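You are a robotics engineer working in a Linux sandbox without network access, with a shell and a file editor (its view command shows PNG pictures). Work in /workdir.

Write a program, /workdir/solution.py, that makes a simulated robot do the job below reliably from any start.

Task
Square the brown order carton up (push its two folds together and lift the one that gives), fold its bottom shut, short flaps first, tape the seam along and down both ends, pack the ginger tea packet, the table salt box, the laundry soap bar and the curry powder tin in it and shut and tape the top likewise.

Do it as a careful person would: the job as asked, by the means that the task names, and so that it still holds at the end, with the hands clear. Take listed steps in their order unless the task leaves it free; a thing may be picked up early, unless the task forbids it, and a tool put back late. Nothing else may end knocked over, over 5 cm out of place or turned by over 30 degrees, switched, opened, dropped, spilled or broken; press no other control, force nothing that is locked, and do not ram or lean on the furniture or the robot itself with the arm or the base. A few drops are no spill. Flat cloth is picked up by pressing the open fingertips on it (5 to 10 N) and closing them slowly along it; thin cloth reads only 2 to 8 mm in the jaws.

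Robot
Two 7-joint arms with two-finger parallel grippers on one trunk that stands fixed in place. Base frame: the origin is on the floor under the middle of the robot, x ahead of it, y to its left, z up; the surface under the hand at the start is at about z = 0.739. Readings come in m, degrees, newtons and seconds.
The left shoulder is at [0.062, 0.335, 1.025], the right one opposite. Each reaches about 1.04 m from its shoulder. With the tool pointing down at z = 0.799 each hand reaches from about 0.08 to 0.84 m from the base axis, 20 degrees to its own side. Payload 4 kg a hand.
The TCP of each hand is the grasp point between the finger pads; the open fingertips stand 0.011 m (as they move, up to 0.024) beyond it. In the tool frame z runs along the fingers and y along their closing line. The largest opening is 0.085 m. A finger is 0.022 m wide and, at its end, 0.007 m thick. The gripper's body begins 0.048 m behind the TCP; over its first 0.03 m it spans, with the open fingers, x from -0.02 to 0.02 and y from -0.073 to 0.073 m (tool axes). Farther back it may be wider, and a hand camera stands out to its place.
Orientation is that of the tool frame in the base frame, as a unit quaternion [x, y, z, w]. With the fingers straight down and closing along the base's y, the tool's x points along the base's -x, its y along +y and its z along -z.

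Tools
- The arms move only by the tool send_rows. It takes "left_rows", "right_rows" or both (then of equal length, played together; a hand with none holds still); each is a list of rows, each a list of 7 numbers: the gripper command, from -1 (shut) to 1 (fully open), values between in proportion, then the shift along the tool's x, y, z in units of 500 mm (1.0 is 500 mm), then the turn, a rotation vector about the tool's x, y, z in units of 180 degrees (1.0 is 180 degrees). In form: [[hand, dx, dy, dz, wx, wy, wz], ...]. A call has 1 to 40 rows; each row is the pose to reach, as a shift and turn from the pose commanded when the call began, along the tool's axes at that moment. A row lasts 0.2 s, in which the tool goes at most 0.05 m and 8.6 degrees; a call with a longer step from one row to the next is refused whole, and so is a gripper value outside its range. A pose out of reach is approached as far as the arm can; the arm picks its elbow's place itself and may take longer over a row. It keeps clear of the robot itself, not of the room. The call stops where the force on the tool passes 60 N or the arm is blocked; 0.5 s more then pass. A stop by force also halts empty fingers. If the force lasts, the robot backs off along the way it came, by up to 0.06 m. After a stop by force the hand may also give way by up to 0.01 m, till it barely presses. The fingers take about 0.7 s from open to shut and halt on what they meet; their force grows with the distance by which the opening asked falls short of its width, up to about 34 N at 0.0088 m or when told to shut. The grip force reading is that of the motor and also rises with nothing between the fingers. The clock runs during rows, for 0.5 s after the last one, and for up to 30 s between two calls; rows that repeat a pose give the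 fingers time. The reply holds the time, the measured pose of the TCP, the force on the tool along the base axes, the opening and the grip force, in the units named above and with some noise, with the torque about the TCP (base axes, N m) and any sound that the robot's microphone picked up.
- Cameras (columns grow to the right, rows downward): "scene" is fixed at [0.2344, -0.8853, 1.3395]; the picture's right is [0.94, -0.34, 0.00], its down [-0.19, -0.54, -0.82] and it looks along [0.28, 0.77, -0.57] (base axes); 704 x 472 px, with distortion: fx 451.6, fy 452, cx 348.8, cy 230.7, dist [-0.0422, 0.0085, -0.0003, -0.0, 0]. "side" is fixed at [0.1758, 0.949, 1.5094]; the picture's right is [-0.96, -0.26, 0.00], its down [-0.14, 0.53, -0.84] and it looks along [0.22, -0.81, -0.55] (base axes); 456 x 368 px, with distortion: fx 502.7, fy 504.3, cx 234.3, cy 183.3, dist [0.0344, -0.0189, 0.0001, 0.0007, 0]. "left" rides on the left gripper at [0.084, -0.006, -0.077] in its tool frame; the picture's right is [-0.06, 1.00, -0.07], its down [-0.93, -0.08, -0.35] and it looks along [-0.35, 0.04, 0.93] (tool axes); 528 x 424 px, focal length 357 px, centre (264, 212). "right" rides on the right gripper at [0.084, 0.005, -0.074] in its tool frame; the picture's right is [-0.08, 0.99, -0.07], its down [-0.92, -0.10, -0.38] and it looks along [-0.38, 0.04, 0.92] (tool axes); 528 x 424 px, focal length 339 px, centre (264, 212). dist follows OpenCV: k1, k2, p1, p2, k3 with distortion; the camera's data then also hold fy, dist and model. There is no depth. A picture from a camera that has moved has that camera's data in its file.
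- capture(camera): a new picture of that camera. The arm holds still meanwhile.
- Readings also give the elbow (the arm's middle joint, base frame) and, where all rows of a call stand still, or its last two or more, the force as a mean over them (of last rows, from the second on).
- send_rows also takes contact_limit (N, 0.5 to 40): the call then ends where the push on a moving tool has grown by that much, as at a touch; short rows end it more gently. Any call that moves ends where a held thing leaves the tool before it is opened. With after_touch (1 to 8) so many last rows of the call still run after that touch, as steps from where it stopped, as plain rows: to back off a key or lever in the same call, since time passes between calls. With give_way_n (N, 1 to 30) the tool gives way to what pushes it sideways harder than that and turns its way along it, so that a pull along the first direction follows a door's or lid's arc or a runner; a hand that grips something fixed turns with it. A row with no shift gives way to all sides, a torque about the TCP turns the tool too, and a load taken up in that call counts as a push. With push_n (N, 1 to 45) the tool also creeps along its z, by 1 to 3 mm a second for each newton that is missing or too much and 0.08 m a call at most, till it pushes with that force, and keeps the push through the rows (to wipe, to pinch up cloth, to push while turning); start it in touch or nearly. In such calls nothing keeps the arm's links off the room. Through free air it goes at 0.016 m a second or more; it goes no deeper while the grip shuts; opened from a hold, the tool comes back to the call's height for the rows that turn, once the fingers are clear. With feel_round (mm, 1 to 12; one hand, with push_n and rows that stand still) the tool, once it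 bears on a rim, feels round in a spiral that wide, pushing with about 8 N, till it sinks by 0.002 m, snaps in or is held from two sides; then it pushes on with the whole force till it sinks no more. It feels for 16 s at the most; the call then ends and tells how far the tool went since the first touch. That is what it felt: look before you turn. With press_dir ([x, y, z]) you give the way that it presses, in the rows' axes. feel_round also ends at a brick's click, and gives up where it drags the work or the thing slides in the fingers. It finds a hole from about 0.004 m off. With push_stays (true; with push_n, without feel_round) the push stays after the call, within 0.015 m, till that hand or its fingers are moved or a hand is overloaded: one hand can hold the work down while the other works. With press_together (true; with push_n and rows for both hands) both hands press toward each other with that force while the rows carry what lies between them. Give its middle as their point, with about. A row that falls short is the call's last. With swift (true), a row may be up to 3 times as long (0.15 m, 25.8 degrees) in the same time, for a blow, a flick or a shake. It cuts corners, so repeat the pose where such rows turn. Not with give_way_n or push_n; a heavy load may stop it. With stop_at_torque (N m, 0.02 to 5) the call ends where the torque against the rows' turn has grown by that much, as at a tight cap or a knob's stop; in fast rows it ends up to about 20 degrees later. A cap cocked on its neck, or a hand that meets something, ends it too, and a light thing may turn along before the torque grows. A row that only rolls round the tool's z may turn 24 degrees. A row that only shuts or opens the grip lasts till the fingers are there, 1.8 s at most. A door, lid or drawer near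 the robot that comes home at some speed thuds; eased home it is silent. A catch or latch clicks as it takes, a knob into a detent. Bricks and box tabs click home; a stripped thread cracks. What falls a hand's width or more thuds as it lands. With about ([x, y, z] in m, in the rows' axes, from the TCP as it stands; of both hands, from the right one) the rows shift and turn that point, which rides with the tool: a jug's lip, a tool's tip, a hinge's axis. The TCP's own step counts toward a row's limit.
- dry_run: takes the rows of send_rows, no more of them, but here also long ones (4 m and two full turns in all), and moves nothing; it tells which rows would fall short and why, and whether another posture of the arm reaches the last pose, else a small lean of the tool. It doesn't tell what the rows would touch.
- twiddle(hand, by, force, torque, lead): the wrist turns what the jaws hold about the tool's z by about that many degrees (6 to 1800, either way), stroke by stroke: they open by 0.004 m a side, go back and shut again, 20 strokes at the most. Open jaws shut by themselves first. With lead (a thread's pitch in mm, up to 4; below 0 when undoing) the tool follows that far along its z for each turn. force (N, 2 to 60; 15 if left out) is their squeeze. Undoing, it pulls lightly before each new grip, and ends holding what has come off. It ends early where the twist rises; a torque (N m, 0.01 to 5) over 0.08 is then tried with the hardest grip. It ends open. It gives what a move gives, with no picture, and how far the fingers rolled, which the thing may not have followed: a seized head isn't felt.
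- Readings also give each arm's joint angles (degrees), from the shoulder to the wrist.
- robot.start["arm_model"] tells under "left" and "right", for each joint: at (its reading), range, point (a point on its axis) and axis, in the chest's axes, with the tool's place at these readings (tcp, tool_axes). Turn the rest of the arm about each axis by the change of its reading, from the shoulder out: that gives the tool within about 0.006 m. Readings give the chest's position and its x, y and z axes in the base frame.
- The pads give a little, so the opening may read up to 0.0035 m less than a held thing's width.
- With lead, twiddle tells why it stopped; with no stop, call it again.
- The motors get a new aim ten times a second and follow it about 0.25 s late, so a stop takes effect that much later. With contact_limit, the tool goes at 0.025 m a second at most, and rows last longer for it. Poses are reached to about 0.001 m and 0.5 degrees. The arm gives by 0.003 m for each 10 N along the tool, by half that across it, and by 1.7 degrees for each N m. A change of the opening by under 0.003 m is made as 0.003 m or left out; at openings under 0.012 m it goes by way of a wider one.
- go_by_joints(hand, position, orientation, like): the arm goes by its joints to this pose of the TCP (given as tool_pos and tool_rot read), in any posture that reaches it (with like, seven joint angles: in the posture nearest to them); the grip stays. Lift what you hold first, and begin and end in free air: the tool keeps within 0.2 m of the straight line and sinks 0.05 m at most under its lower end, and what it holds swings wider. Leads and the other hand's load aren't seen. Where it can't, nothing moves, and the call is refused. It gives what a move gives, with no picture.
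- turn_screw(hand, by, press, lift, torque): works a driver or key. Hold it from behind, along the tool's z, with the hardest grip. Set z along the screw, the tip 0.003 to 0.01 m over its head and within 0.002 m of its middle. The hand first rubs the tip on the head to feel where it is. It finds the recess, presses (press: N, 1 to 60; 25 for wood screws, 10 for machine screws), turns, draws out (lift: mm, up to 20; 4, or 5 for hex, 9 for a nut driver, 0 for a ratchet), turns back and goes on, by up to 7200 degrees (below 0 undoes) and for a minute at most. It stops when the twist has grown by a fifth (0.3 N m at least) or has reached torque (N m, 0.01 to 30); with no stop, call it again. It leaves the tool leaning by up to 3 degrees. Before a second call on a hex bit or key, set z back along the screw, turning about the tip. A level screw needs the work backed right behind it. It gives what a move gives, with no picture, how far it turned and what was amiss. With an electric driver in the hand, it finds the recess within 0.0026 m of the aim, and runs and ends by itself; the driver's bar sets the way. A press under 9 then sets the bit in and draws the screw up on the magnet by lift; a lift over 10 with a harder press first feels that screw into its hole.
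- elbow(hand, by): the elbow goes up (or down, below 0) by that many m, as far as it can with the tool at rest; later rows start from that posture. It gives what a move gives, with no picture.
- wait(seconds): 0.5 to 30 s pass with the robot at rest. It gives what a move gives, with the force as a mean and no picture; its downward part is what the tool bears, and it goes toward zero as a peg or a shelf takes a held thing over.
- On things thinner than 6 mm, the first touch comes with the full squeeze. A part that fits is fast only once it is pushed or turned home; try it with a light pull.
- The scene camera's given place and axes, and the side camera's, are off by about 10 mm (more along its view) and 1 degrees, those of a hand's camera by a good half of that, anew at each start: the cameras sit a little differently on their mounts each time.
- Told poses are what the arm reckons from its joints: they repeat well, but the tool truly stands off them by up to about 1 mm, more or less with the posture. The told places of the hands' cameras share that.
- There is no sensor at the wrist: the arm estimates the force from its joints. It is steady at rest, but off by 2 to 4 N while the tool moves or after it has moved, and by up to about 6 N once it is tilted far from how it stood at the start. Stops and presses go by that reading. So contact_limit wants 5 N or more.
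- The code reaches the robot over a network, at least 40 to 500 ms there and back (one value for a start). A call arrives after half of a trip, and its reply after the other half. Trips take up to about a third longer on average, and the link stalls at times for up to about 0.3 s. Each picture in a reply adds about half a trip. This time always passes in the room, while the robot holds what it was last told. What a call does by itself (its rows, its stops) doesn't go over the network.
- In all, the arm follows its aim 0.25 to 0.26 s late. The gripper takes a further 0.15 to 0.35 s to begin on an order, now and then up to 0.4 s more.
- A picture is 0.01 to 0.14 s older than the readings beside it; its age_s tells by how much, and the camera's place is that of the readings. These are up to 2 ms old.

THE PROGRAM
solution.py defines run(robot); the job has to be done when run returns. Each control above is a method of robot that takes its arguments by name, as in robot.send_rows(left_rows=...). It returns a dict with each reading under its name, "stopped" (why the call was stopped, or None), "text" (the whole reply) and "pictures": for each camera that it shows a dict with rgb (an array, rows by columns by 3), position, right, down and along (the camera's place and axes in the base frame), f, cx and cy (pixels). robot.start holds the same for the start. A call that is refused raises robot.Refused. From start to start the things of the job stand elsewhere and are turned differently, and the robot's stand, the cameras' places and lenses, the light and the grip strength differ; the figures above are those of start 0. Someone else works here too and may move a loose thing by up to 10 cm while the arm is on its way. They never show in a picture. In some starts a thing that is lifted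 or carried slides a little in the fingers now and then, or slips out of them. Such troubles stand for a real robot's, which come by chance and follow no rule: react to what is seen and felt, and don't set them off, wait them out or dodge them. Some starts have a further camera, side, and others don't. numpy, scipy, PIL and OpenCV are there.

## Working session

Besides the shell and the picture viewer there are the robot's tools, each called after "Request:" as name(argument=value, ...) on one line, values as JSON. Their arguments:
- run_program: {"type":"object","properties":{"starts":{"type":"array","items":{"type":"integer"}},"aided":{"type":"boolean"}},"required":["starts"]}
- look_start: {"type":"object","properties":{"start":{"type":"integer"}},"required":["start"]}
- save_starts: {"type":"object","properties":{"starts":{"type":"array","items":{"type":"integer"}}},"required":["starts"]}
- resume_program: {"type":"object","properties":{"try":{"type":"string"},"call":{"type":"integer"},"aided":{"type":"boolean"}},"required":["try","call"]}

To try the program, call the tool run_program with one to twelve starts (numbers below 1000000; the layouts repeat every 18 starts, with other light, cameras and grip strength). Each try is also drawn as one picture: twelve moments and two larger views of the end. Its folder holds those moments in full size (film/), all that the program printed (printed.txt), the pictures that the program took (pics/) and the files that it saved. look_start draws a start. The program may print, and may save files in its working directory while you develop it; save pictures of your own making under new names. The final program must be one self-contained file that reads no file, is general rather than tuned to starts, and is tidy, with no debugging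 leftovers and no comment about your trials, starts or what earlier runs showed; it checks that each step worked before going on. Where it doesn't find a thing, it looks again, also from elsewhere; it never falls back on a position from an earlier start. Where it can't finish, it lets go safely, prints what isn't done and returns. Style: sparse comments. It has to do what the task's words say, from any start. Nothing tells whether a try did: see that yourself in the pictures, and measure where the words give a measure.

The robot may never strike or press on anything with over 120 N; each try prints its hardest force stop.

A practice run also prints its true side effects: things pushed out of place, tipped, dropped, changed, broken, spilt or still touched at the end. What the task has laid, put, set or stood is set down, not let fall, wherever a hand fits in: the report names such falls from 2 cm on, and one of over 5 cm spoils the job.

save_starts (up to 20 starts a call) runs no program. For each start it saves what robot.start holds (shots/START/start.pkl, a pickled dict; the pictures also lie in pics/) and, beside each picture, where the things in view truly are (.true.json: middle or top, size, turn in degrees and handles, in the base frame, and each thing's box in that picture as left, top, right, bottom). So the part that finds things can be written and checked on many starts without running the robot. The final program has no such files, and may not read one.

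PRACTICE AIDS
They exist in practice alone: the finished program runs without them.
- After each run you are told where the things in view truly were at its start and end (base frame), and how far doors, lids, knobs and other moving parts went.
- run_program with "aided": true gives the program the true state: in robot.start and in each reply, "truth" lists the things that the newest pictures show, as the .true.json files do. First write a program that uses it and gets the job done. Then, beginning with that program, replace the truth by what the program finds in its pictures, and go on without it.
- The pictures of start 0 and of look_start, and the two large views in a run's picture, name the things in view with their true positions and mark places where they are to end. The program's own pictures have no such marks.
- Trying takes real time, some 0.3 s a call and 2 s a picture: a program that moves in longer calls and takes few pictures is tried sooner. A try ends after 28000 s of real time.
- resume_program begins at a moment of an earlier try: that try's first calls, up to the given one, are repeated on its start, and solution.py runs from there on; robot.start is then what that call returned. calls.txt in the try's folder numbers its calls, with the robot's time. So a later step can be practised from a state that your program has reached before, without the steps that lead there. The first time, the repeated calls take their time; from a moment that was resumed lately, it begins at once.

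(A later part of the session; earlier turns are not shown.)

```bash
cd /workdir && sed -n 520,768p src/d_job.py
```

```text
            brink, moved = max(0, 0.08 + self.eyes.top.distance(hub + shift)), gun.but(centre=gun.centre + shift)
            return 20 * (rubs + brink) + 0.3 * math.log1p(self.cramp(moved)) + math.dist(moved.centre, self.gun_place.centre)

        def motion(*style):
            return [[self.pressing('right', hub + way * s + Z * z, *style) for s, z in phase]
                    for phase in ([(0, 0.09), (0, 0.01)], [(0, -DRAG), (0.5, -DRAG), (1, -DRAG), (1, 0.07)])]

        way = min((swung(X, Y, deg) * far for deg in range(0, 360, 15) for far in (0.06, 0.12, 0.18, 0.24)), key=hampered)
        near, slide = bot.best(motion, *STANCES, jaw=SHUT, skip=(GUN,))
        bot.travel(near + slide, SHUT)
        bot.move(near, pace=0.015, contact_limit=BUMP)
        bot.move(slide, pace=0.008)
        self.things[GUN] = gun.but(centre=gun.centre + way)

    def hoisting(self, gun, sweep, camera, lean):
        """Steps that raise the butt of a lying gun toward its nose."""
        nose, butt = unit(gun.R[:, 0] * [1, 1, 0]), np.r_[(gun.centre + gun.R @ BUTT)[:2], self.bot.table + 0.005]
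        arc = [{'right': touching(frame(swung(-Z, nose, lean * s), nose * camera),
                                  butt + nose * sweep + swung(-nose * sweep, Z * 0.25, 75 * s), Z, gap=0.045)}
               for s in np.linspace(0, 1, 9)]
        return arc + [raised(arc[-1], 0.06)]

    def flip_gun(self, gun):
        """Lifted by its butt, a gun that fell on its roll swings down in the fingers and is trailed onto its plate."""
        bot = self.bot
        up, down = min(((self.hoisting(gun, 0.25, camera, lean), self.hoisting(self.gun_place, 0.335, -camera, 45)[::-1])
                        for camera in (1, -1) for lean in (30, 15)),
                       key=lambda phases: sum(bot.rate(phase, {'right': 0.045}, (GUN,)) for phase in phases))
        self.seize(GUN, up[0], 0.045, 0, [(0, 0, 0.17, 0.085), (0, 0, 0.25, 0.05)])
        bot.move(up, pace=0.015)
        bot.travel(down, skip=(GUN,))
        bot.move(down[:-1], pace=0.015)
        bot.attempt(down[-1], pace=0.005, contact_limit=BUMP)
        self.let_go(down[-1], 0.09, 0.045)
        self.things[GUN] = self.gun_place

    def take_gun(self, gun):
        self.gun_place = self.gun_place or gun
        grasp = gun_grasp(*self.gun_style)
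        take = {'right': carried(grasp, 0, gun.centre, gun.R)}
        self.seize(GUN, take, 0.05, 0, gun_spheres(grasp))
        self.taken['right'] = GUN, {'right': carried(grasp, 0, self.gun_place.centre, self.gun_place.R)}, 0.09, 0.05
        self.gun_seen = self.eyes.gun_in_hand(self.gun_style)
        self.gun_bias = self.gun_seen - self.gun_style
        self.lift(take)
        self.check_gun()

    def check_gun(self):
        """Follows the gun where it has slid or turned in the fingers."""
        self.gun_seen = self.eyes.gun_in_hand(self.gun_seen)
        self.gun_hold = gun_grasp(*self.gun_seen - self.gun_bias)
        self.bot.load['right'] = gun_spheres(self.gun_hold)

    def droop(self):
        return (self.gun_style + self.gun_bias - self.gun_seen)[0]

    def straighten_gun(self):
        """A gun that has drooped is hung nose down, where it droops no more, and turned back against the carton."""
        seam, left = self.stance()
        wall = self.carton.top() - seam * 0.03 - left * (HALF_WIDTH + SKIN) - Z * 0.04

        def hung(grasp, apart):
            return {'right': carried(grasp, NOSE, wall - left * apart, frame(-left, -Z))}

        near, straight = hung(self.gun_hold, 0.06), gun_grasp(*self.gun_style)
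        steps = [hung(self.gun_hold, 0.008), hung(straight, -0.004), hung(straight, 0.05)]
        self.bot.travel([near] + steps, skip=(GUN,))
        self.bot.move(steps, pace=0.01, deg=3)
        self.check_gun()
        self.gun_bias[0] -= np.clip(self.droop(), 0, 5)     # a creep toward the fingertips looks like a slight droop

    def roller(self):
        gun = held_gun(self.bot.pose('right'), self.gun_hold)
        return gun.centre + gun.R @ ROLLER

    def roll_tape(self, near, up, over, start, swap, along, corner, down, cut):
        """The tape is heard to rip off the roll for each stretch that sticks, and to snap when it is cut."""
        bot, offset, snug = self.bot, np.zeros(3), self.bot.gap('right')
        seam, left = self.stance()

        def go(steps, shift=offset, pace=0.005):
            bot.move(only('right', wielded(steps, self.gun_hold, shift)), pace=pace, deg=3, hold=2)

        def pried(mark, way):
            """Keeps the roller at its mark where the push has turned the gun in a weak grip and parted the fingers."""
            p, R = mark['right']
            lever = R @ (ROLLER - HANDLE)
            turned = turn(left, np.sign(np.cross(lever, way) @ left) * 1800 * max(0, bot.gap('right') - snug))
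            stray = turned @ lever - lever
            return {'right': (p + stray - way * (stray @ way), turned @ R)}

        def lay(marks, way):
            for before, mark in zip(marks[1:2] + marks, marks):
                bot.heard = ''
                for _ in range(8):
                    go([pried(mark, way)])
                    stuck, off = 'rip' in bot.heard, self.roller() - mark['right'][0]
                    lack = ROLLER_GIVE - (offset - off) @ way
                    offset[:] += way * np.clip(lack, -0.002 if stuck else 0.001, 0.003) - left * (off @ left) / 2
                    if stuck:
                        break
                    if lack < 0:
                        self.check_gun()
                        go([mark, before], way * -0.014)
                        go([before])
                require(stuck and ('snap' not in bot.heard or mark is down[-1]), 'the tape does not stick')

        def begin(lead, marks, way, doubt):
            go(lead, 0, 0.012)
            offset[:] = -way * doubt
            lay(marks, way)

        require(abs(snug - 0.022) < 0.005, f'the {GUN} sits askew in the fingers')
        begin(near, up, seam, 0.007)
        begin(over, start, -Z, 0.001)
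        bot.move(only('left', swap), pace=0.015, hold=2)
        lay(along, -Z)
        begin(corner, down, -seam, 0.003)
        for step in cut:
            if not bot.heard.endswith('snap'):
                go([step])
        require('snap' in bot.heard, 'the tape was not cut')

    def spread(self):
        """Bends the long top flaps outward, so that a hand with its camera fits in."""
        bot, carton = self.bot, self.carton
        _, left = self.stance()

        def motion(lean):
            def at(fold):
                return {h: on_flap(frame(-swung(Z, out, lean), out), carton.centre + out * HALF_WIDTH + Z * LONG_HINGE,
                                   -out, fold, 0.06) for h, out in zip(HANDS, (left, -left))}

            return ([raised(at(-12), 0.06), at(-12)], [at(fold) for fold in range(0, 81, 10)],
                    [at(fold) for fold in range(70, 19, -10)] + [raised(at(20), 0.06)])

        phases = near, bend, leave = bot.best(motion, (20, 30), jaw=SHUT)
        bot.travel(sum(phases, []), SHUT)
        bot.move(near)
        self.expect(carton.folded(0, -45))
        bot.move(bend, pace=0.012, hold=12)
        bot.move(leave)

    def seize(self, name, take, opening, squeeze, spheres):
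        bot, (h,) = self.bot, take
        bot.travel([raised(take, 0.09), take], {h: opening})
        self.eyes.confirm(name, [h])
        bot.move(take, pace=0.015, contact_limit=BUMP)
        bot.grip(**{h: squeeze})
        if not bot.holds(h):
            bot.grip(**{h: opening})
            raise Trouble(f'the fingers missed the {name}')
        bot.load[h], self.taken[h] = spheres, (name, take, 0.07, opening)

    def lift(self, take):
        self.bot.move([raised(take, z) for z in (0.002, 0.006, 0.012, 0.02, 0.07)], pace=0.012, hold=2)

    def put(self, name, place, height, opening, leeway=0.04):
        bot, (h,) = self.bot, place
        bot.travel([raised(place, height), place], skip=(name,))
        bot.attempt(raised(place, -0.001), pace=0.01, contact_limit=BUMP)
        if bot.pose(h)[0][2] > place[h][0][2] + leeway:
            bot.move(raised(place, height), pace=0.015)
            raise Trouble(f'something is in the way of the {name}')
        self.let_go(place, height, opening)

    def let_go(self, place, height, opening):
        bot, (h,) = self.bot, place
        bot.load[h] = []
        bot.grip(**{h: opening})
        bot.move(raised(place, height), pace=0.015)

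    def grasp(self, name, h, twist, lean):
        good = self.things[name]
        camera = turn(Z, twist) @ good.R[:, 0]
        R = frame(-swung(Z, -camera, lean), camera)
        return {h: (good.centre + Z * (good.half[2] - 0.021) - R[:, 2] * tip_length(2 * good.half[1]), R)}

    def easiest(self, names):
        def effort(name):
            jaw = dict.fromkeys(HANDS, 2 * self.things[name].half[1] + 0.014)
            return min(self.bot.rate(self.grasp(name, h, twist, 0), jaw, (name,)) for h in HANDS for twist in twists(name))

        return min(names, key=effort)

    def transfer(self, name, foot, headings, lift, skip=()):
        bot, good = self.bot, self.things[name]
        width, goal = 2 * good.half[1], foot + Z * good.half[2]
        opening = width + 0.014

        def motion(h, twist, lean, facing):
            take = self.grasp(name, h, twist, lean)
            place = {h: carried(take[h], good.centre, goal, turn(Z, facing - heading(take[h][1][:, 0])))}
            return [raised(take, 0.07), take], [raised(place, lift), place]

        (_, take), (_, place) = bot.best(motion, HANDS, twists(name), (0, 5, 10), headings,
                                         jaw=dict.fromkeys(HANDS, opening), skip=(name, *skip))
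        h, = take
        self.eyes.park(other(h))
        self.seize(name, take, opening, width - 0.003, [(x, 0, 0.02, 0.032) for x in (-0.03, 0, 0.03)])
        try:
            self.lift(take)
            self.put(name, place, lift, width + 0.007, 0.012)
        finally:
            if not bot.load[h]:     # set down or slipped, it lies under the hand
                p, R = carried((good.centre, good.R), take[h][0], bot.aim[h][0], bot.aim[h][1] @ take[h][1].T)
                self.things[name] = good.but(centre=np.r_[p[:2], goal[2]], R=turn(Z, heading(R[:, 0])))

    def in_carton(self, name):
        return self.carton.folded(0, 0).distance(self.things[name].centre) < 0

    def take_stock(self):
        """Returns the goods that are still to be packed."""
        for name in filter(self.in_carton, list(self.loose)):
            if not self.eyes.shows(name):
                with contextlib.suppress(Trouble):      # if it is not on the table either, the walls hide it
                    self.eyes.find(name, ['left'])
            if self.in_carton(name):
                self.loose.remove(name)
                self.stacks[np.sign((self.things[name].centre - self.carton.centre) @ self.seam)].append(name)
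        return self.loose

    def pack(self):
        """Two stacks, layer by layer: the tallest thing shares one with the lowest, and the tin bears nothing."""
        while self.take_stock():
            order = sorted(GOODS, key=lambda good: self.things[good].half[2])
            mate = dict(zip(order, order[::-1]))
            name = self.easiest([good for good in self.loose if good != TIN and mate[good] in self.loose] or self.loose)
            end = min(self.stacks, key=lambda e: (self.stacks[e] != [mate[name]], len(self.stacks[e])))
            self.eyes.find(name, ['left'])
            seam, left = self.stance()
            height = 4 * SKIN + sum(2 * self.things[good].half[2] for good in self.stacks[end])
            foot = np.r_[(self.carton.centre + seam * end * 0.039)[:2], self.bot.table + height]
            self.transfer(name, foot, (heading(left), heading(-left)), 0.21 - height, (CARTON, *GOODS.keys() - self.loose))
            self.eyes.find(CARTON)


def run(robot):
    job = Job(robot)
    steps = job.steps()
    for k, (task, action, done) in enumerate(steps):
        try:
            job.achieve(action, done)
        except (Trouble, robot.Refused) as trouble:
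            print(f'Could not {task} ({trouble}). Not done: ' + ', '.join(step[0] for step in steps[k:]) + '.')
            with contextlib.suppress(Trouble, robot.Refused):
                job.withdraw()
            return
    print('The carton is packed and sealed.')
```

```bash
cd /workdir && cat src/c_eyes.py
```

```text
TEA, SALT, SOAP = list(GOODS)[:3]
# log(red / green), log(green / blue) and their spreads
COLOURS = {CARTON: (0.23, 0.32, 0.09, 0.12), TEA: (0.53, 0.70, 0.10, 0.25), SALT: (0.02, 0.03, 0.08, 0.10),
           SOAP: (0.10, 0.75, 0.09, 0.18), GUN: (0.80, 0.10, 0.17, 0.14)}
PAPER = (0.05, 0.1)
HINT, MATCH, SURE = 0.3, 0.5, 0.78
SLANTS = (-12, 0, 12, 25, 40)
VIEW_DISTANCE = {CARTON: 0.44, GUN: 0.38, LEAFLET: 0.5}
LOOKOUTS = [('left', 0.45, 0.15), ('right', 0.5, -0.35), ('left', 0.7, 0.2), ('right', 0.75, -0.25),
            ('right', 0.6, -0.65), ('left', 0.35, 0.4)]


def cuboid(centre, size):
    return np.array(centre) + np.array(list(itertools.product((-0.5, 0.5), repeat=3))) * size


def parts(name, thing):
    """The convex pieces of a thing that show its colour, each as corner points in the base frame."""
    if name == CARTON:
        quads = thing.panels()
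        normals = np.cross(quads[:, 1] - quads[:, 0], quads[:, 2] - quads[:, 1])[:, None]
        normals *= SKIN / np.linalg.norm(normals, axis=2, keepdims=True)
        local = np.concatenate([quads + normals, quads - normals], 1)
    elif name == GUN:
        circle = np.array([swung(X, Y, deg) for deg in range(0, 360, 10)])
        local = grip, hub = cuboid(*GUN_GRIP), HUB + circle * HUB_RADIUS
        if on_edge(thing):
            tape = np.r_[ROLL + circle * ROLL_RADIUS, ROLLER + circle * ROLLER_RADIUS]
            local = grip, np.r_[tape + HUB * Z, tape - HUB * Z]
        elif thing.R[2, 2] < 0:
            local = np.minimum(grip, (PLATE_CORNER[0], 1, 1)), np.maximum(hub * [1, 1, -1], (-1, PLATE_CORNER[1], -1))
    else:
        local = [cuboid((0, 0, 0), 2 * thing.half)]
    return [thing.centre + points @ thing.R.T for points in local]


def colour(name, thing):
    """A tape gun on its edge shows its glossy tape in place of its red hub."""
    return 'any' if name == GUN and on_edge(thing) else name


def likeliest(found):
    return max(found, key=lambda pair: pair[0])


def fill(mask, outlines, value):
    for points in outlines:
        cv2.fillConvexPoly(mask, cv2.convexHull(np.clip(points * 16, -1e6, 1e6).round().astype(np.int32)), value, shift=4)
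    return mask


class Shot:
    """A picture of a hand camera, sorted by colour. `fix` corrects the camera's place and axes, `tint` its colours."""

    def __init__(self, picture, fix, tint):
        self.rgb, self.fix = picture['rgb'].astype(np.float32), fix
        self.place = np.array(picture['position'])
        self.axes = np.column_stack([picture[k] for k in ('right', 'down', 'along')])
        self.focal, self.middle = picture['f'], np.array([picture['cx'], picture['cy']]) - 0.5
        tone = np.log(cv2.GaussianBlur(self.rgb, (0, 0), 0.8) + 8)
        self.light, self.hue = tone.mean(2), -np.diff(tone, axis=2) - tint
        bluish = (self.hue[..., 0] < -0.1) & (self.hue.sum(2) < -0.15)
        bluish |= bluish.mean() < 0.02
        table = (*np.minimum(np.median(self.hue[bluish], 0), (-0.17, 0.07)), 0.09, 0.11)
        label = np.argmin([(((self.hue - c[:2]) / c[2:]) ** 2).sum(2) for c in (*COLOURS.values(), table)], 0)
        label[self.light < 3.2] = -1
        masks = self.masks = {name: label == k for k, name in enumerate((*COLOURS, 'table'))}
        white = np.maximum(3.7, self.light - np.linalg.norm(self.hue - PAPER, axis=2))
        masks[LEAFLET] = white > cv2.blur(white, (121, 121)) + 0.05
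        masks[TIN] = ~(masks[GUN] | masks[TEA] | masks[SOAP])
        brighter = self.light - np.median(self.light[bluish])
        masks[CARTON] |= masks[TEA] | masks[SALT] & (brighter < 0) & (self.hue.sum(2) > 0.15)   # tape, and shade
        masks[SALT] &= brighter > 0.2
        masks['table'] &= brighter > -0.5
        masks['any'] = np.any([masks[name] for name in COLOURS], 0)
        top = np.argwhere(cv2.erode(np.uint8(masks['table']), np.ones((5, 5))))[:, ::-1]
        self.over_table = fill(np.zeros(label.shape, np.float32), [top] * (len(top) > 0), 1)

    def mask(self, name):
        size = 3 if name in (CARTON, LEAFLET) else 7
        mask = cv2.morphologyEx(np.uint8(self.masks[name]), cv2.MORPH_CLOSE, np.ones((size, size)))
        if name == LEAFLET:
            cv2.drawContours(mask, cv2.findContours(mask, cv2.RETR_EXTERNAL, cv2.CHAIN_APPROX_SIMPLE)[0], -1, 1, -1)
        return np.float32(mask) * 2 - 1

    def tint(self):
        """How far the brown card in the picture is off its colour."""
        off, tint = self.hue[self.light > 4.3] - COLOURS[CARTON][:2], np.zeros(2)
        for window in (0.17, 0.1, 0.06):
            card = off[np.abs(off - tint).max(1) < window]
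            if len(card) > 0.03 * self.light.size:
                tint = np.median(card, 0)
        return tint

    def erase(self, name, pieces):
        covered = fill(np.zeros(self.light.shape, np.uint8), map(self.pixels, pieces), 1)
        for key in (name, 'any'):
            self.masks[key] &= cv2.dilate(covered, np.ones((5, 5))) == 0

    def pixels(self, points, fix=None):
        fix = self.fix if fix is None else fix
        local = ((points - self.place) @ self.axes - fix[:3]) @ cv2.Rodrigues(fix[3:])[0]
        return self.middle + self.focal * local[..., :2] / np.maximum(local[..., 2:], 0.01)

    def cast(self, points, height):
        eye = self.place + self.axes @ self.fix[:3]
        return eye + (points - eye) * (height - eye[2]) / (points[..., 2:] - eye[2])

    def at(self, image, pixels):
        return cv2.remap(image, pixels.astype(np.float32), None, cv2.INTER_LINEAR)

    def plan(self, image, centre, reach, cell):
        """The image laid out on a level grid round that point, and the grid."""
        span = np.arange(-round(reach / cell), round(reach / cell) + 1) * cell
        grid = centre + span[:, None, None] * X + span[None, :, None] * Y
        return self.at(image, self.pixels(grid)), grid

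    def match(self, name, thing, reach, yaws):
        """Score (1 is a full match) and pose of the best overlap of the thing's outline with its colour."""
        if name == TIN and thing.R[2, 2] > 0.5:
            return self.match_lid(thing, reach)
        size = np.linalg.norm(thing.half) * 1.5 + 0.02
        cell = size / 50
        seen, grid = self.plan(self.mask(colour(name, thing)), thing.centre, reach + size, cell)
        far = np.linalg.norm(grid - thing.centre, axis=2) > reach
        found, strictness = [], 2.5 if colour(name, thing) == 'any' else 1
        for yaw in yaws:
            turned = thing.but(R=turn(Z, yaw) @ thing.R)
            outlines = [(self.cast(p, thing.centre[2]) - thing.centre)[:, 1::-1] / cell + 50 for p in parts(name, turned)]
            inside = fill(np.zeros((101, 101), np.float32), outlines, 1)
            rim = cv2.dilate(inside, np.ones((11, 11))) - inside
            score = cv2.filter2D(seen, -1, 0.65 * inside / inside.sum() - 0.35 * rim / rim.sum()) - 9 * far
            found.append((1 - strictness * (1 - score.max()), turned.but(centre=grid.reshape(-1, 3)[score.argmax()])))
        return likeliest(found)

    def match_lid(self, tin, reach):
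        """The tin is known by the rings on its lid."""
        top = tin.centre + Z * tin.half[2]
        light, grid = self.plan(self.light, top, reach, 0.001)
        coloured = 1 - self.plan(np.float32(self.masks[TIN]), top, reach, 0.001)[0]
        dx, dy = np.gradient(light)
        slope = (dx + 1j * dy) ** 2 / (dx * dx + dy * dy + 0.03 ** 2)
        span = np.arange(-28, 29)
        spoke = span[:, None] + 1j * span
        rings = np.exp(2j * np.angle(spoke)) * (np.abs(np.abs(spoke) - 20) < 6.5)
        score = (cv2.filter2D(slope.real, -1, rings.real) + cv2.filter2D(slope.imag, -1, rings.imag)) / np.abs(rings).sum()
        score = 2 * score - 2 * cv2.blur(coloured, (35, 35))
        return score.max(), tin.but(centre=grid.reshape(-1, 3)[score.argmax()] - Z * tin.half[2])

    def edges(self, name, thing, window, fix):
        """Points on the thing's outline (as blends of two corners), their normals, where the picture has the edge,
        and how many such points there ought to be."""
        outlines = [self.pixels(p, fix) for p in parts(name, thing)]
        corners = np.concatenate(outlines)
        samples, first = [], 0
        for points in outlines:
            hull = cv2.convexHull(points.astype(np.float32), returnPoints=False)[:, 0] + first
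            first += len(points)
            for i, j in zip(hull, np.roll(hull, -1)):
                n = min(int(np.linalg.norm(corners[j] - corners[i]) / 4), 150)
                samples += [(i, j, (k + 0.5) / n) for k in range(n)]
        i, j, s = (np.array(column) for column in zip(*samples))
        run = corners[j] - corners[i]
        at = corners[i] + run * s[:, None]
        normal = run[:, ::-1] * [1, -1] / np.linalg.norm(run, axis=1, keepdims=True)
        free = fill(np.ones(self.light.shape, np.float32), outlines, 0)
        outer = (self.at(free, at[:, None] + normal[:, None] * [[2], [5]]) > 0.99).all(1)
        plain = np.float32(self.masks['table'] | self.masks[colour(name, thing)])
        hidden = (self.at(plain, at[:, None] + normal[:, None] * [[-5], [5]]) < 0.5).all(1)
        beyond = self.at(self.over_table * (self.light > 3.6), at[:, None] + normal[:, None] * [[5], [8]])
        hidden |= (beyond < 0.5).all(1)
        offsets = np.arange(-window - 4, window + 5)
        inside = self.at(self.mask(colour(name, thing)), at[:, None] + normal[:, None] * offsets[:, None])
        drop = cv2.filter2D(inside, -1, np.array([[1.0] * 4 + [0] + [-1] * 4]) / 8)[:, 4:-4]
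        best = (drop - 0.01 * np.abs(offsets[4:-4])).argmax(1)
        at = at + normal * (best - window)[:, None]
        across = self.at(self.rgb, at[:, None] + normal[:, None] * np.arange(-3, 4)[:, None])
        step = across[:, :1] - across[:, -1:]
        share = np.clip(((across - across[:, -1:]) * step).sum(2) / ((step ** 2).sum(2) + 1), 0, 1)
        at += normal * (share.sum(1, keepdims=True) - 3.5)
        keep = outer & (drop.max(1) > 0.75)
        return i[keep], j[keep], s[keep, None], normal[keep], at[keep], (outer * (1 - 0.7 * (hidden & ~keep))).sum()


class Eyes:
    def __init__(self, bot):
        self.bot, self.things = bot, bot.things
        self.fix = {h: np.zeros(6) for h in HANDS}
        self.tint = {h: np.zeros(2) for h in HANDS}
        self.seen, self.top, self.doubted = np.float32(0), None, np.zeros(3)
        self.overview, self.latest, self.otherwise, self.mount = [], [], [], {}
        for h in HANDS:
            (p, R), shot = bot.pose(h), Shot(bot.robot.start['pictures'][h], self.fix[h], self.tint[h])
            self.mount[h] = R.T @ (shot.place - p), R.T @ shot.axes

    def shoot(self, h, balance=False):
        picture = self.bot.robot.capture(camera=h)['pictures'][h]
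        if balance:
            self.tint[h] = Shot(picture, self.fix[h], 0).tint()
        return Shot(picture, self.fix[h], self.tint[h])

    def viewpoint(self, h, target, distance, slant, veer, roll):
        away = swung(X, Y, heading(target - self.bot.arm[h].shoulder) - veer * self.bot.arm[h].side)
        along = swung(-Z, away, slant)
        place, axes = self.mount[h]
        R = turn(along, roll) @ frame(along, np.cross(away, Z)) @ turn(X, -3) @ axes.T
        return target - along * distance - R @ place, R

    def view(self, h, target, distance, slants=SLANTS, rolls=(-60, 0, 60)):
        """Returns whether the target lies near enough for that hand to look at it."""
        bot, veers = self.bot, (20, 45) if min(slants) > 0 else (0, 30)

        def awkward(option):
            pose = self.viewpoint(h, target, distance, *option)
            return bot.rate({**bot.aim, h: pose}, margin=0.06) + 0.2 * angle(pose[1], bot.aim[h][1]) + 3 * abs(option[0])

        pose = self.viewpoint(h, target, distance, *bot.ordered(itertools.product(slants, veers, rolls), awkward)[0])
        if not bot.arm[h].reaches(pose):
            return False
        bot.travel({h: pose}, WIDE)
        return True

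    def park(self, *hands):
        poses = {h: self.viewpoint(h, np.array([0.58, 0.17 if h == 'left' else -0.47, 0.74]), 0.6, -4, 0, 0) for h in hands}
        self.bot.travel({h: pose for h, pose in poses.items() if not within(pose, self.bot.aim[h], 0.01)}, WIDE)

    def fit(self, name, thing, shots, calibrate=False):
        """Moves the thing's outline onto the edges in the pictures. Returns the share that fits, and the thing."""
        spread = np.array([0.03, 0.03, 15, 10, 10, 10] + ([0.005] * 3 + [0.01] * 3) * 2 * calibrate)

        def model(x):
            moved = {'centre': thing.centre + [x[0], x[1], 0], 'R': turn(Z, x[2]) @ thing.R}
            if name == CARTON and thing.corner > 20:
                moved['corner'] = thing.corner + x[3]
                moved['centre'][2] = thing.sheared(moved['corner']).centre[2]
                moved['folds'] = [np.add(fold, x[4:6] * (fold[1] < 80 and end * thing.R[2, 2] > 0.5))
                                  for end, fold in zip((-1, 1), thing.folds)]
            return thing.but(**moved)

        def fixes(x):
            return [shot.fix + (x[6:12] if shot.fix is self.fix['left'] else x[12:]) if calibrate else shot.fix
                    for shot in shots]

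        def misfit(x):
            corners = np.concatenate(parts(name, model(x)))
            gaps = []
            for shot, fix, (i, j, s, normal, at, _) in zip(shots, fixes(x), edges):
                uv = shot.pixels(corners, fix)
                gaps.append(((uv[i] + (uv[j] - uv[i]) * s - at) * normal).sum(1))
            return np.concatenate(gaps)

        x = np.zeros(len(spread))
        for window in (16, 8, 4, 3):
            edges = [shot.edges(name, model(x), window, fix) for shot, fix in zip(shots, fixes(x))]
            for _ in range(3):
                weight = 0.5 / np.hypot(1, misfit(x) * 4 / window)
                x = least_squares(lambda y: np.r_[misfit(y * spread) * weight, y], x / spread, max_nfev=3).x * spread
        slack = np.clip(0.8 / thing.distance(shots[0].place), 2, 5 if name == CARTON else 2)
        share = (np.abs(misfit(x)) < slack).sum() / max(20, sum(e[-1] for e in edges))
        if calibrate and share > MATCH:
            self.fix['left'] += x[6:12]
            self.fix['right'] += x[12:]
        fitted = model(x)
        # Flaps that are nearly down hardly show in the outline.
        return share, fitted.folded(90, 90) if name == CARTON and fitted.lean() > 68 else fitted

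    def shapes(self, name):
        """The ways in which a thing can lie on the table."""
        table = self.bot.table
        if name == CARTON:
            return [self.things.get(CARTON) or Carton(Z * (table + FLAT_MIDDLE), frame(X, Y), 2), *self.otherwise]
        if name == LEAFLET:
            return [Box(Z * (table + 0.132), frame(swung(Z, X, 29.5), X), (0.002, 0.42, 0.303))]
        if name == GUN:
            return [Box(Z * (table + height), turn(Y, -pitch) @ turn(X, roll), GUN_SIZE) for height, pitch, roll in GUN_RESTS]
        a, b, c = GOODS[name]
        sizes = [(a, b, c), (a, c, b), (b, c, a)][:1 if name == TIN else 3]
        return [Box(Z * (table + size[2] / 2), np.eye(3), size) for size in sizes]

    def seek(self, name, shape, shots, near=None):
        """Score and rough pose of the best match in these pictures, near a place or anywhere."""
        yaws = {CARTON: range(-48, 49, 8), LEAFLET: range(-32, 33, 8), GUN: range(0, 360, 8)}.get(name, range(0, 180, 12))
        found = []
        for shot in shots:
            middle = shot.cast(shot.place + shot.axes[:, 2], shape.centre[2]) if near is None else near
            thing = shape.but(centre=np.r_[middle[:2], shape.centre[2]])
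            thing = shot.match(name, thing, 0.45 if near is None else 0.14, yaws)[1]
            for _ in range(2):
                score, thing = shot.match(name, thing, 0.05, range(-6, 7, 2))
            found.append((score, thing))
        return likeliest(found)

    def hide_others(self, name, shots):
        """The tape roll, the leaflet and its stand, and the carton have colours like those of the goods."""
        for big in self.things.keys() & {CARTON, GUN, LEAFLET} - {name} if name != CARTON else ():
            thing = self.things[big]
            pieces = parts(big, thing)
            if big == GUN:
                pieces = [thing.centre + cuboid(ROLL, (0.11, 0.11, 0.06)) @ thing.R.T]
            if big == LEAFLET:
                pieces = [np.r_[pieces[0], (pieces[0] + thing.R[:, 0] * 0.06) * [1, 1, 0] + Z * self.bot.table]]
            for shot in shots:
                shot.erase(name, pieces)

    def locate(self, name, shapes, shots, near):
        rough = [self.seek(name, shape, shots, near) for shape in shapes]
        fine = [self.fit(name, thing, shots) if score > HINT and name != TIN else (score, thing) for score, thing in rough]
        return fine[np.argmax([a[0] / 2 + b[0] for a, b in zip(rough, fine)])]

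    def hints(self, name, shots):
        self.hide_others(name, shots)
        for _ in range(3):
            score, thing = likeliest(self.seek(name, shape, shots) for shape in self.shapes(name)[:3 if name == GUN else 2])
            if score < HINT:
                return
            if self.top.distance(thing.centre) < 0:
                yield thing
            for shot in shots:
                shot.erase(name, parts(name, thing))

    def leads(self, name):
        """Guesses at the thing's pose: where it was, then what is seen from other places over the table."""
        if name in self.things:
            yield self.things[name]
        elif name == LEAFLET:
            yield self.shapes(name)[0].but(centre=self.things[CARTON].centre + [0.33, 0, 0.13])
        else:
            yield from self.hints(name, self.overview)
        for h, x, y in LOOKOUTS:
            self.park(other(h))
            self.view(h, np.array([x, y, self.bot.table]), 0.58)
            self.chart([self.shoot(h)])
            yield from self.hints(name, self.overview)

    def inspect(self, name, lead, hands):
        """Looks at a thing from near by, and follows it if it is not where the lead has it."""
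        slants = (35, 45) if name == LEAFLET else (25, 35) if len(hands) == 2 else SLANTS
        for _ in range(3):
            looking = [h for h in hands if self.view(h, lead.centre, VIEW_DISTANCE.get(name, 0.25), slants)]
            if not looking:
                break
            self.latest = [self.shoot(h) for h in looking]
            self.hide_others(name, self.latest)
            score, thing = self.locate(name, self.shapes(name), self.latest, lead.centre)
            if score < HINT or np.linalg.norm((thing.centre - lead.centre)[:2]) < 0.04:
                return score, thing
            lead = thing
        return 0, None

    def find(self, name, hands=HANDS):
        score, thing = MATCH, None
        for lead in self.leads(name):
            score, thing = likeliest([(score, thing), self.inspect(name, lead, hands)])
            if score > (MATCH if name == CARTON else SURE):
                break
        require(thing, f'the {name} is not to be seen')
        self.things[name] = thing
        if name == CARTON:
            self.otherwise = []
        return thing

    def confirm(self, name, hands):
        """Checks, from where the hands are now, that nobody has moved the thing since it was found."""
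        known, shots = self.things[name], [self.shoot(h) for h in hands]
        score, thing = self.seek(name, known, shots, known.centre) if name == TIN else self.fit(name, known, shots)
        found_again = np.linalg.norm(known.centre - self.doubted) < 0.004
        if (score < MATCH or np.linalg.norm(thing.centre - known.centre) > 0.008) and not found_again:
            self.doubted = known.centre
            raise Trouble(f'the {name} has moved')

    def shows(self, name):
        """Whether the latest pictures have the thing about where it is thought to be."""
        return any(shot.match(name, self.things[name], 0.05, range(0, 180, 12))[0] > HINT for shot in self.latest)

    def gun_in_hand(self, guess):
        """Slope and slide of the right hand's grasp on the tape gun, from the dark ring round its hub."""
        shot, pose = self.shoot('right'), self.bot.pose('right')
        dark = np.minimum(cv2.morphologyEx(shot.light + shot.hue[..., 0] / 2, cv2.MORPH_BLACKHAT, np.ones((25, 25))), 0.5)
        thin = 4 * (cv2.GaussianBlur(dark, (0, 0), 2.5) - cv2.GaussianBlur(dark, (0, 0), 10))
        ring, best = HUB + [swung(X, Y, deg) * HUB_RADIUS for deg in range(0, 360, 4)], np.r_[guess, 0]
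        for steps, counts in (((1, 0.001, 0.001), (36, 22, 3)), ((0.2, 0.0002, 0.0002), (12, 12, 5))):
            slopes, slides, asides = (b + np.arange(-n, n + 1) * step for b, step, n in zip(best, steps, counts))
            shifts, found = np.array(list(itertools.product(slides, asides, [0]))), []
            for slope in slopes:
                gun = held_gun(pose, gun_grasp(slope, 0))
                at = shot.pixels(gun.centre + (ring - shifts[:, None]) @ gun.R.T)
                scores = shot.at(thin, at).sum(1) / np.maximum(25, shot.at(np.ones_like(thin), at).sum(1))
                found.append((scores.max(), np.array([slope, *shifts[scores.argmax(), :2]])))
            score, best = likeliest(found)
        return best[:2] if score > 0.45 else np.array(guess)

    def chart(self, shots):
        """Adds what these pictures show of the table top, and fits a rectangle to it."""
        self.overview, middle, cell = shots, np.array([0.6, -0.15, self.bot.table]), 0.005
        for shot in shots:
            self.seen = np.maximum(self.seen, shot.plan(np.float32(shot.masks['table']), middle, 160 * cell, cell)[0])
        require(self.seen.any(), 'the table is not to be seen')

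        def profiles(yaw):
            turned = cv2.warpAffine(self.seen, cv2.getRotationMatrix2D((160, 160), -yaw, 1), self.seen.shape)
            return np.array([turned.sum(1), turned.sum(0)])

        yaw = max(range(-25, 26), key=lambda deg: (np.diff(profiles(deg)) ** 2).sum())
        low, high = np.transpose([np.flatnonzero(p > 0.25 * p.max())[[0, -1]] - 160 for p in profiles(yaw)]) * cell
        self.top = Box(middle + turn(Z, yaw) @ [*(low + high) / 2, 0], turn(Z, yaw), (*(high - low), 2))

    def look_round(self):
        self.park(*HANDS)
        self.chart([self.shoot(h, balance=CARTON not in self.things) for h in HANDS])

    def calibrate(self):
        """Views of the flat carton from far and near, turned two ways, tell how the cameras sit on the hands."""
        flat, shots = self.things[CARTON], []
        for h in HANDS:
            self.park(other(h))
            corner = flat.centre + flat.R @ [0.13 * self.bot.arm[h].side, 0, -0.07]
            for roll, (target, distance) in itertools.product((-70, 70), ((flat.centre, 0.44), (corner, 0.21))):
                self.view(h, target, distance, rolls=(roll,))
                shots.append(self.shoot(h, balance=distance > 0.4))
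        share, _ = self.fit(CARTON, self.seek(CARTON, flat, shots[::2], flat.centre)[1], shots, calibrate=True)
        require(share > MATCH, 'the views of the carton do not agree')
```

```bash
cd /workdir && f=$(find runs/096_start3071 -name calls.txt) && wc -l $f && grep -n -i -E "left the|slip|thud" $f | cut -c1-260 | head; cat $(find runs/096_start3071 -name printed.txt) | cut -c1-300 | head -30; cat dev/x_slip.py | head -60; cat src/b_bot.py
```

```text
537 runs/096_start3071/calls.txt
Setback: the left hand lost what it held
Setback: the left hand lost what it held
The carton is packed and sealed.

_put, DROPPED = Job.put, []
def put(self, name, place, height, opening, leeway=0.04):
    bot, (h,) = self.bot, place
    if name != GUN and name not in DROPPED:
        DROPPED.append(name)
        bot.travel([raised(place, height), place], skip=(name,))
        bot.move(raised(place, 0.055), pace=0.01)
        bot.jaw[h] = opening
        bot.send([{h: bot.aim[h]}] * 4)
    return _put(self, name, place, height, opening, leeway)
Job.put = put


class Bot:
    """Moves the hands through steps (a pose for each hand named) and keeps them clear of the known things."""
    # Spheres (x, y, z, radius) that cover gripper, camera and wrist in the tool's axes.
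    BODY = [(0, 0.048, -0.05, 0.022), (0, -0.048, -0.05, 0.022), (0, 0.048, -0.08, 0.024), (0, -0.048, -0.08, 0.024),
            (0, 0, -0.115, 0.04), (0, 0, -0.17, 0.045), (0, 0, -0.24, 0.05), (0, 0, -0.31, 0.06),
            (0.082, 0, -0.096, 0.027), (0.06, 0, -0.164, 0.038), (-0.038, 0, -0.1, 0.022)]

    def __init__(self, robot):
        self.robot = robot
        self.last = robot.start
        self.arm = {h: Arm(h, robot.start) for h in HANDS}
        self.aim = {h: self.pose(h) for h in HANDS}
        self.jaw = {h: self.gap(h) for h in HANDS}
        self.load = {h: [] for h in HANDS}
        self.things = {'trunk': Box((-0.06, 0, 1.1), np.eye(3), (0.08, 0.08, 0.9))}
        self.table = 0.74
        self.heard = ''
        self.stops = 0

    def pose(self, h):
        return np.array(self.last[h + '_tool_pos']), Rotation.from_quat(self.last[h + '_tool_rot']).as_matrix()

    def gap(self, h):
        return self.last[h + '_finger_gap']

    def force(self, h):
        return np.array(self.last.get(h + '_mean force') or self.last[h + '_wrist_force'])

    def holds(self, h):
        return self.gap(h) > self.jaw[h] + 0.0005 and self.last[h + '_grip_force'] > 3

    def joints(self, h):
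        return np.array(self.last[h + '_joint angles'])

    def spheres(self, h, poses, elbows, gap):
        own = np.array(self.BODY + [(0, s * (gap / 2 + 0.004), z, 0.011) for s in (1, -1)
                                    for z in (-0.02, tip_length(gap) - 0.011)] + self.load[h])
        hand = np.array([p + own[:, :3] @ R.T for p, R in poses])
        wrist, shoulder = hand[:, 7], self.arm[h].shoulder
        links = [wrist + s * (elbows - wrist) for s in (0.25, 0.5, 0.75, 1)]
        links += [elbows + s * (shoulder - elbows) for s in (0.25, 0.5, 0.75, 1)]
        links += [links[-1] - Z * 0.1, links[-1] - Z * 0.2]
        return np.concatenate([hand, np.stack(links, 1)], 1), np.r_[own[:, 3], [0.055] * len(links)]

    def rate(self, steps, jaw=None, skip=(), margin=0.02, onward=False):
        """How awkward these poses are for the joints, and how near they come to things and to each other."""
        cost, bodies, gaps, tracks = 0.0, [], [], by_hand(steps)
        for h, poses in tracks.items():
            resting = all(pose is self.aim[h] for pose in poses)
            poses = poses[:1] if resting else poses
            strain, _, elbows = self.arm[h].plan(poses, self.joints(h) if onward else None)
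            points, radii = self.spheres(h, poses, elbows, (jaw or {}).get(h, self.jaw[h]))
            bodies.append((points, radii))
            if not resting:
                cost += strain
                gaps += [(box.distance(points) - radii).min(1) for name, box in self.things.items() if name not in skip]
                gaps.append((points[..., 2] - radii).min(1) - self.table + margin)
        if len(bodies) == 2:
            (a, ra), (b, rb) = bodies
            gaps.append((np.linalg.norm(a[:, :, None] - b[:, None], axis=3) - ra[:, None] - rb).min((1, 2)))
        return cost + sum(500 * (np.maximum(0, 1 - gap / margin) ** 2 + np.maximum(0, gap / -0.002) ** 2).sum() for gap in gaps)

    def ordered(self, choices, cost):
        """The cheapest first. After stops, chance has a say, so that one choice is not tried over and over."""
        chance = np.random.default_rng(self.stops)
        return sorted(choices, key=lambda choice: cost(choice) + chance.random() * 70 * min(self.stops, 4))

    def ranked(self, motion, *options, jaw=None, skip=(CARTON,)):
        """A motion (a list of phases, each a list of steps) in all combinations of the options, the handiest first."""
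        return self.ordered(itertools.starmap(motion, itertools.product(*options)),
                            lambda phases: self.rate(sum(phases, []), jaw, skip))

    def best(self, motion, *options, **rating):
        return self.ranked(motion, *options, **rating)[0]

    def each(self, motion, *options, **rating):
        """The best motion of two hands that each have their own choice of the options."""
            return [[{**a, **b} for a, b in zip(*phase)] for phase in zip(left, right)]

        return self.best(together, *(self.ranked(motion, [h], *options, **rating)[:5] for h in HANDS), **rating)

    def row(self, h, p, R):
        p0, R0 = self.aim[h]
        turned = Rotation.from_matrix(R0.T @ R).as_rotvec() / math.pi
        return [float(v) for v in (np.clip(2 * self.jaw[h] / OPEN - 1, -1, 1), *(R0.T @ (p - p0) / 0.5), *turned)]

    def send(self, fine, **options):
        """Plays one row for each step. Returns why the rows ended early, or None."""
        rows = {h + '_rows': [self.row(h, *pose) for pose in poses] for h, poses in by_hand(fine).items()}
        self.last = self.robot.send_rows(**rows, **options)
        self.heard += self.last.get('heard') or ''
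        why = self.last['stopped']
        self.aim.update({h: self.pose(h) for h in HANDS} if why else fine[-1])
        for h in fine[-1]:
            if not within(self.pose(h), self.aim[h], 0.02 + 0.001 * np.linalg.norm(self.force(h))):
                why = f'the {h} hand fell short'
                self.aim.update({h: self.pose(h) for h in fine[-1]})
        for h in HANDS:
            if self.load[h] and not self.holds(h):
                self.load[h] = []
                raise Trouble(f'the {h} hand lost what it held')
        return why

    def path(self, steps, pace, deg):
        now, fine = dict(self.aim), []
        for to in steps if isinstance(steps, list) else [steps]:
            n = math.ceil(max(max(np.linalg.norm(to[h][0] - now[h][0]) / pace, angle(now[h][1], to[h][1]) / deg, 1)
                              for h in to))
            fine += [{h: blend(now[h], to[h], (i + 1) / n) for h in to} for i in range(n)]
            now = to
        return fine

    def attempt(self, steps, pace=0.03, deg=8.0, hold=0, jaw=None, **options):
        """Returns why the hands did not get through the steps, or None."""
        fine, before = self.path(steps, pace, deg), dict(self.aim)
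        fine += fine[-1:] * hold
        self.jaw.update({h: jaw[h] for h in fine[0] if h in (jaw or {}) and not self.load[h]})
        while fine:
            why = self.send(fine[:40], **options)
            parted = re.search(r'row (\d+) \(\w+ hand\): the held thing left', why or '')
            if parted:
                # Empty fingers that come off the card count as having lost it.
                fine = self.path([{**before, **step} for step in fine[int(parted[1]) - 1:]], pace, deg)
            elif why:
                return why
            else:
                fine = fine[40:]
        return None

    def move(self, steps, **how):
        why = self.attempt(steps, **how)
        if why:
            self.stops += 1
            raise Trouble(why)

    def insist(self, h, step):
        """Moves on past the step by as much as the arm gives under its load."""
        self.move({h: shifted(step[h], self.aim[h][0] - self.pose(h)[0])}, hold=3)

    def grip(self, **jaws):
        self.attempt({h: self.aim[h] for h in jaws}, hold=1, jaw=jaws)

    def route(self, h, poses, height, inward):
        """Waypoints to the first of these poses, turning the tool the way round that its joints allow."""
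        arm, home = self.arm[h], np.array([0.42, self.arm[h].side * 0.3, 0])
        ends = []
        for p, R in (self.aim[h], poses[0]):
            via = p + inward * (home - p)
            ends.append((np.r_[via[:2], max(p[2], height)], R))
        q0 = arm.plan([self.aim[h], ends[0]], self.joints(h))[1][-1]
        q1 = arm.plan([ends[1]] + poses)[1][0]
        n = math.ceil(np.abs(q1 - q0).max() / 30 + 1e-6)
        middle = [(ends[0][0] + s * (ends[1][0] - ends[0][0]), arm.orientation(q0 + s * (q1 - q0)))
                  for s in np.arange(1, n) / n]
        return [ends[0]] + middle + [ends[1], poses[0]]

    def travel(self, steps, jaw=None, skip=()):
        """Takes the hands through free air to the first step, in postures that suit the later ones."""
        todo = by_hand(steps)
        while todo:
            ways = []
            for (h, poses), rise, inward in itertools.product(todo.items(), (0, 0.06, 0.12, 0.2, 0.3, 0.4), (0, 0.35, 0.8)):
                low = min(self.aim[h][0][2], poses[0][0][2])
                way = [{h: pose} for pose in self.route(h, poses, low + rise, inward)]
                fine = [{**self.aim, **step} for step in self.path(way, 0.03, 15)]
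                ways.append((self.rate(fine, jaw, skip, 0.03, onward=True) + 8 * len(fine), h, way))
            _, h, way = min(ways, key=lambda w: w[0])
            poses = todo.pop(h)
            if not self.follow(h, way, jaw):
                self.untwist(h, poses)
            self.raise_elbow(h, poses)
            self.settle(h, poses[0])

    def follow(self, h, way, jaw):
        """Returns whether the hand got there and, if it is empty, with its wrist bent the right way."""
        fine = self.path(way, 0.048, 8.4)
        tilted = not self.load[h] and max(step[h][1][2, 2] for step in fine) > -0.7
        stride = 8 if tilted else len(fine)
        for k in range(0, len(fine), stride):
            self.raise_elbow(h, [self.aim[h]] + by_hand(fine[k:])[h])
            if self.attempt(fine[k:k + stride], pace=0.049, deg=8.5, jaw=jaw):
                return False
        return self.joints(h)[5] > 0 or bool(self.load[h])

    def raise_elbow(self, h, poses):
        """Left to itself, the elbow sinks into the other arm's way, or till the wrist is straight and flips over."""
        _, aside, sunk = self.arm[h].plan(poses)[2][0] - self.last[h + '_elbow']
        if sunk > (0.008 if 0 < self.joints(h)[5] < 60 or aside * self.arm[h].side > 0.03 else 0.035):
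            with contextlib.suppress(self.robot.Refused):
                self.last = self.robot.elbow(hand=h, by=float(sunk))

    def settle(self, h, goal):
        """After a stop, or with a load, the hand stands a little off its aim."""
        if not within(self.pose(h), goal, 0.0015):
            self.aim[h] = self.pose(h)
            self.move({h: goal})

    def untwist(self, h, poses):
        """Going by the joints swings the hand wide, so that begins and ends high up."""
        def aloft(p, R):
            return np.r_[p[:2], max(p[2] + 0.03, self.table + 0.33)], R

        self.attempt({h: aloft(*self.aim[h])})
        p, R = aloft(*poses[0])
        try:
            self.last = self.robot.go_by_joints(hand=h, position=p.tolist(),
                                                orientation=Rotation.from_matrix(R).as_quat().tolist(),
                                                like=self.arm[h].plan([(p, R)] + poses)[1][0].tolist())
        except self.robot.Refused as refusal:
            self.stops += 1
            raise Trouble(f'the {h} hand cannot get there: {refusal}') from None
        self.aim[h] = self.pose(h)
        self.move({h: poses[0]})
```

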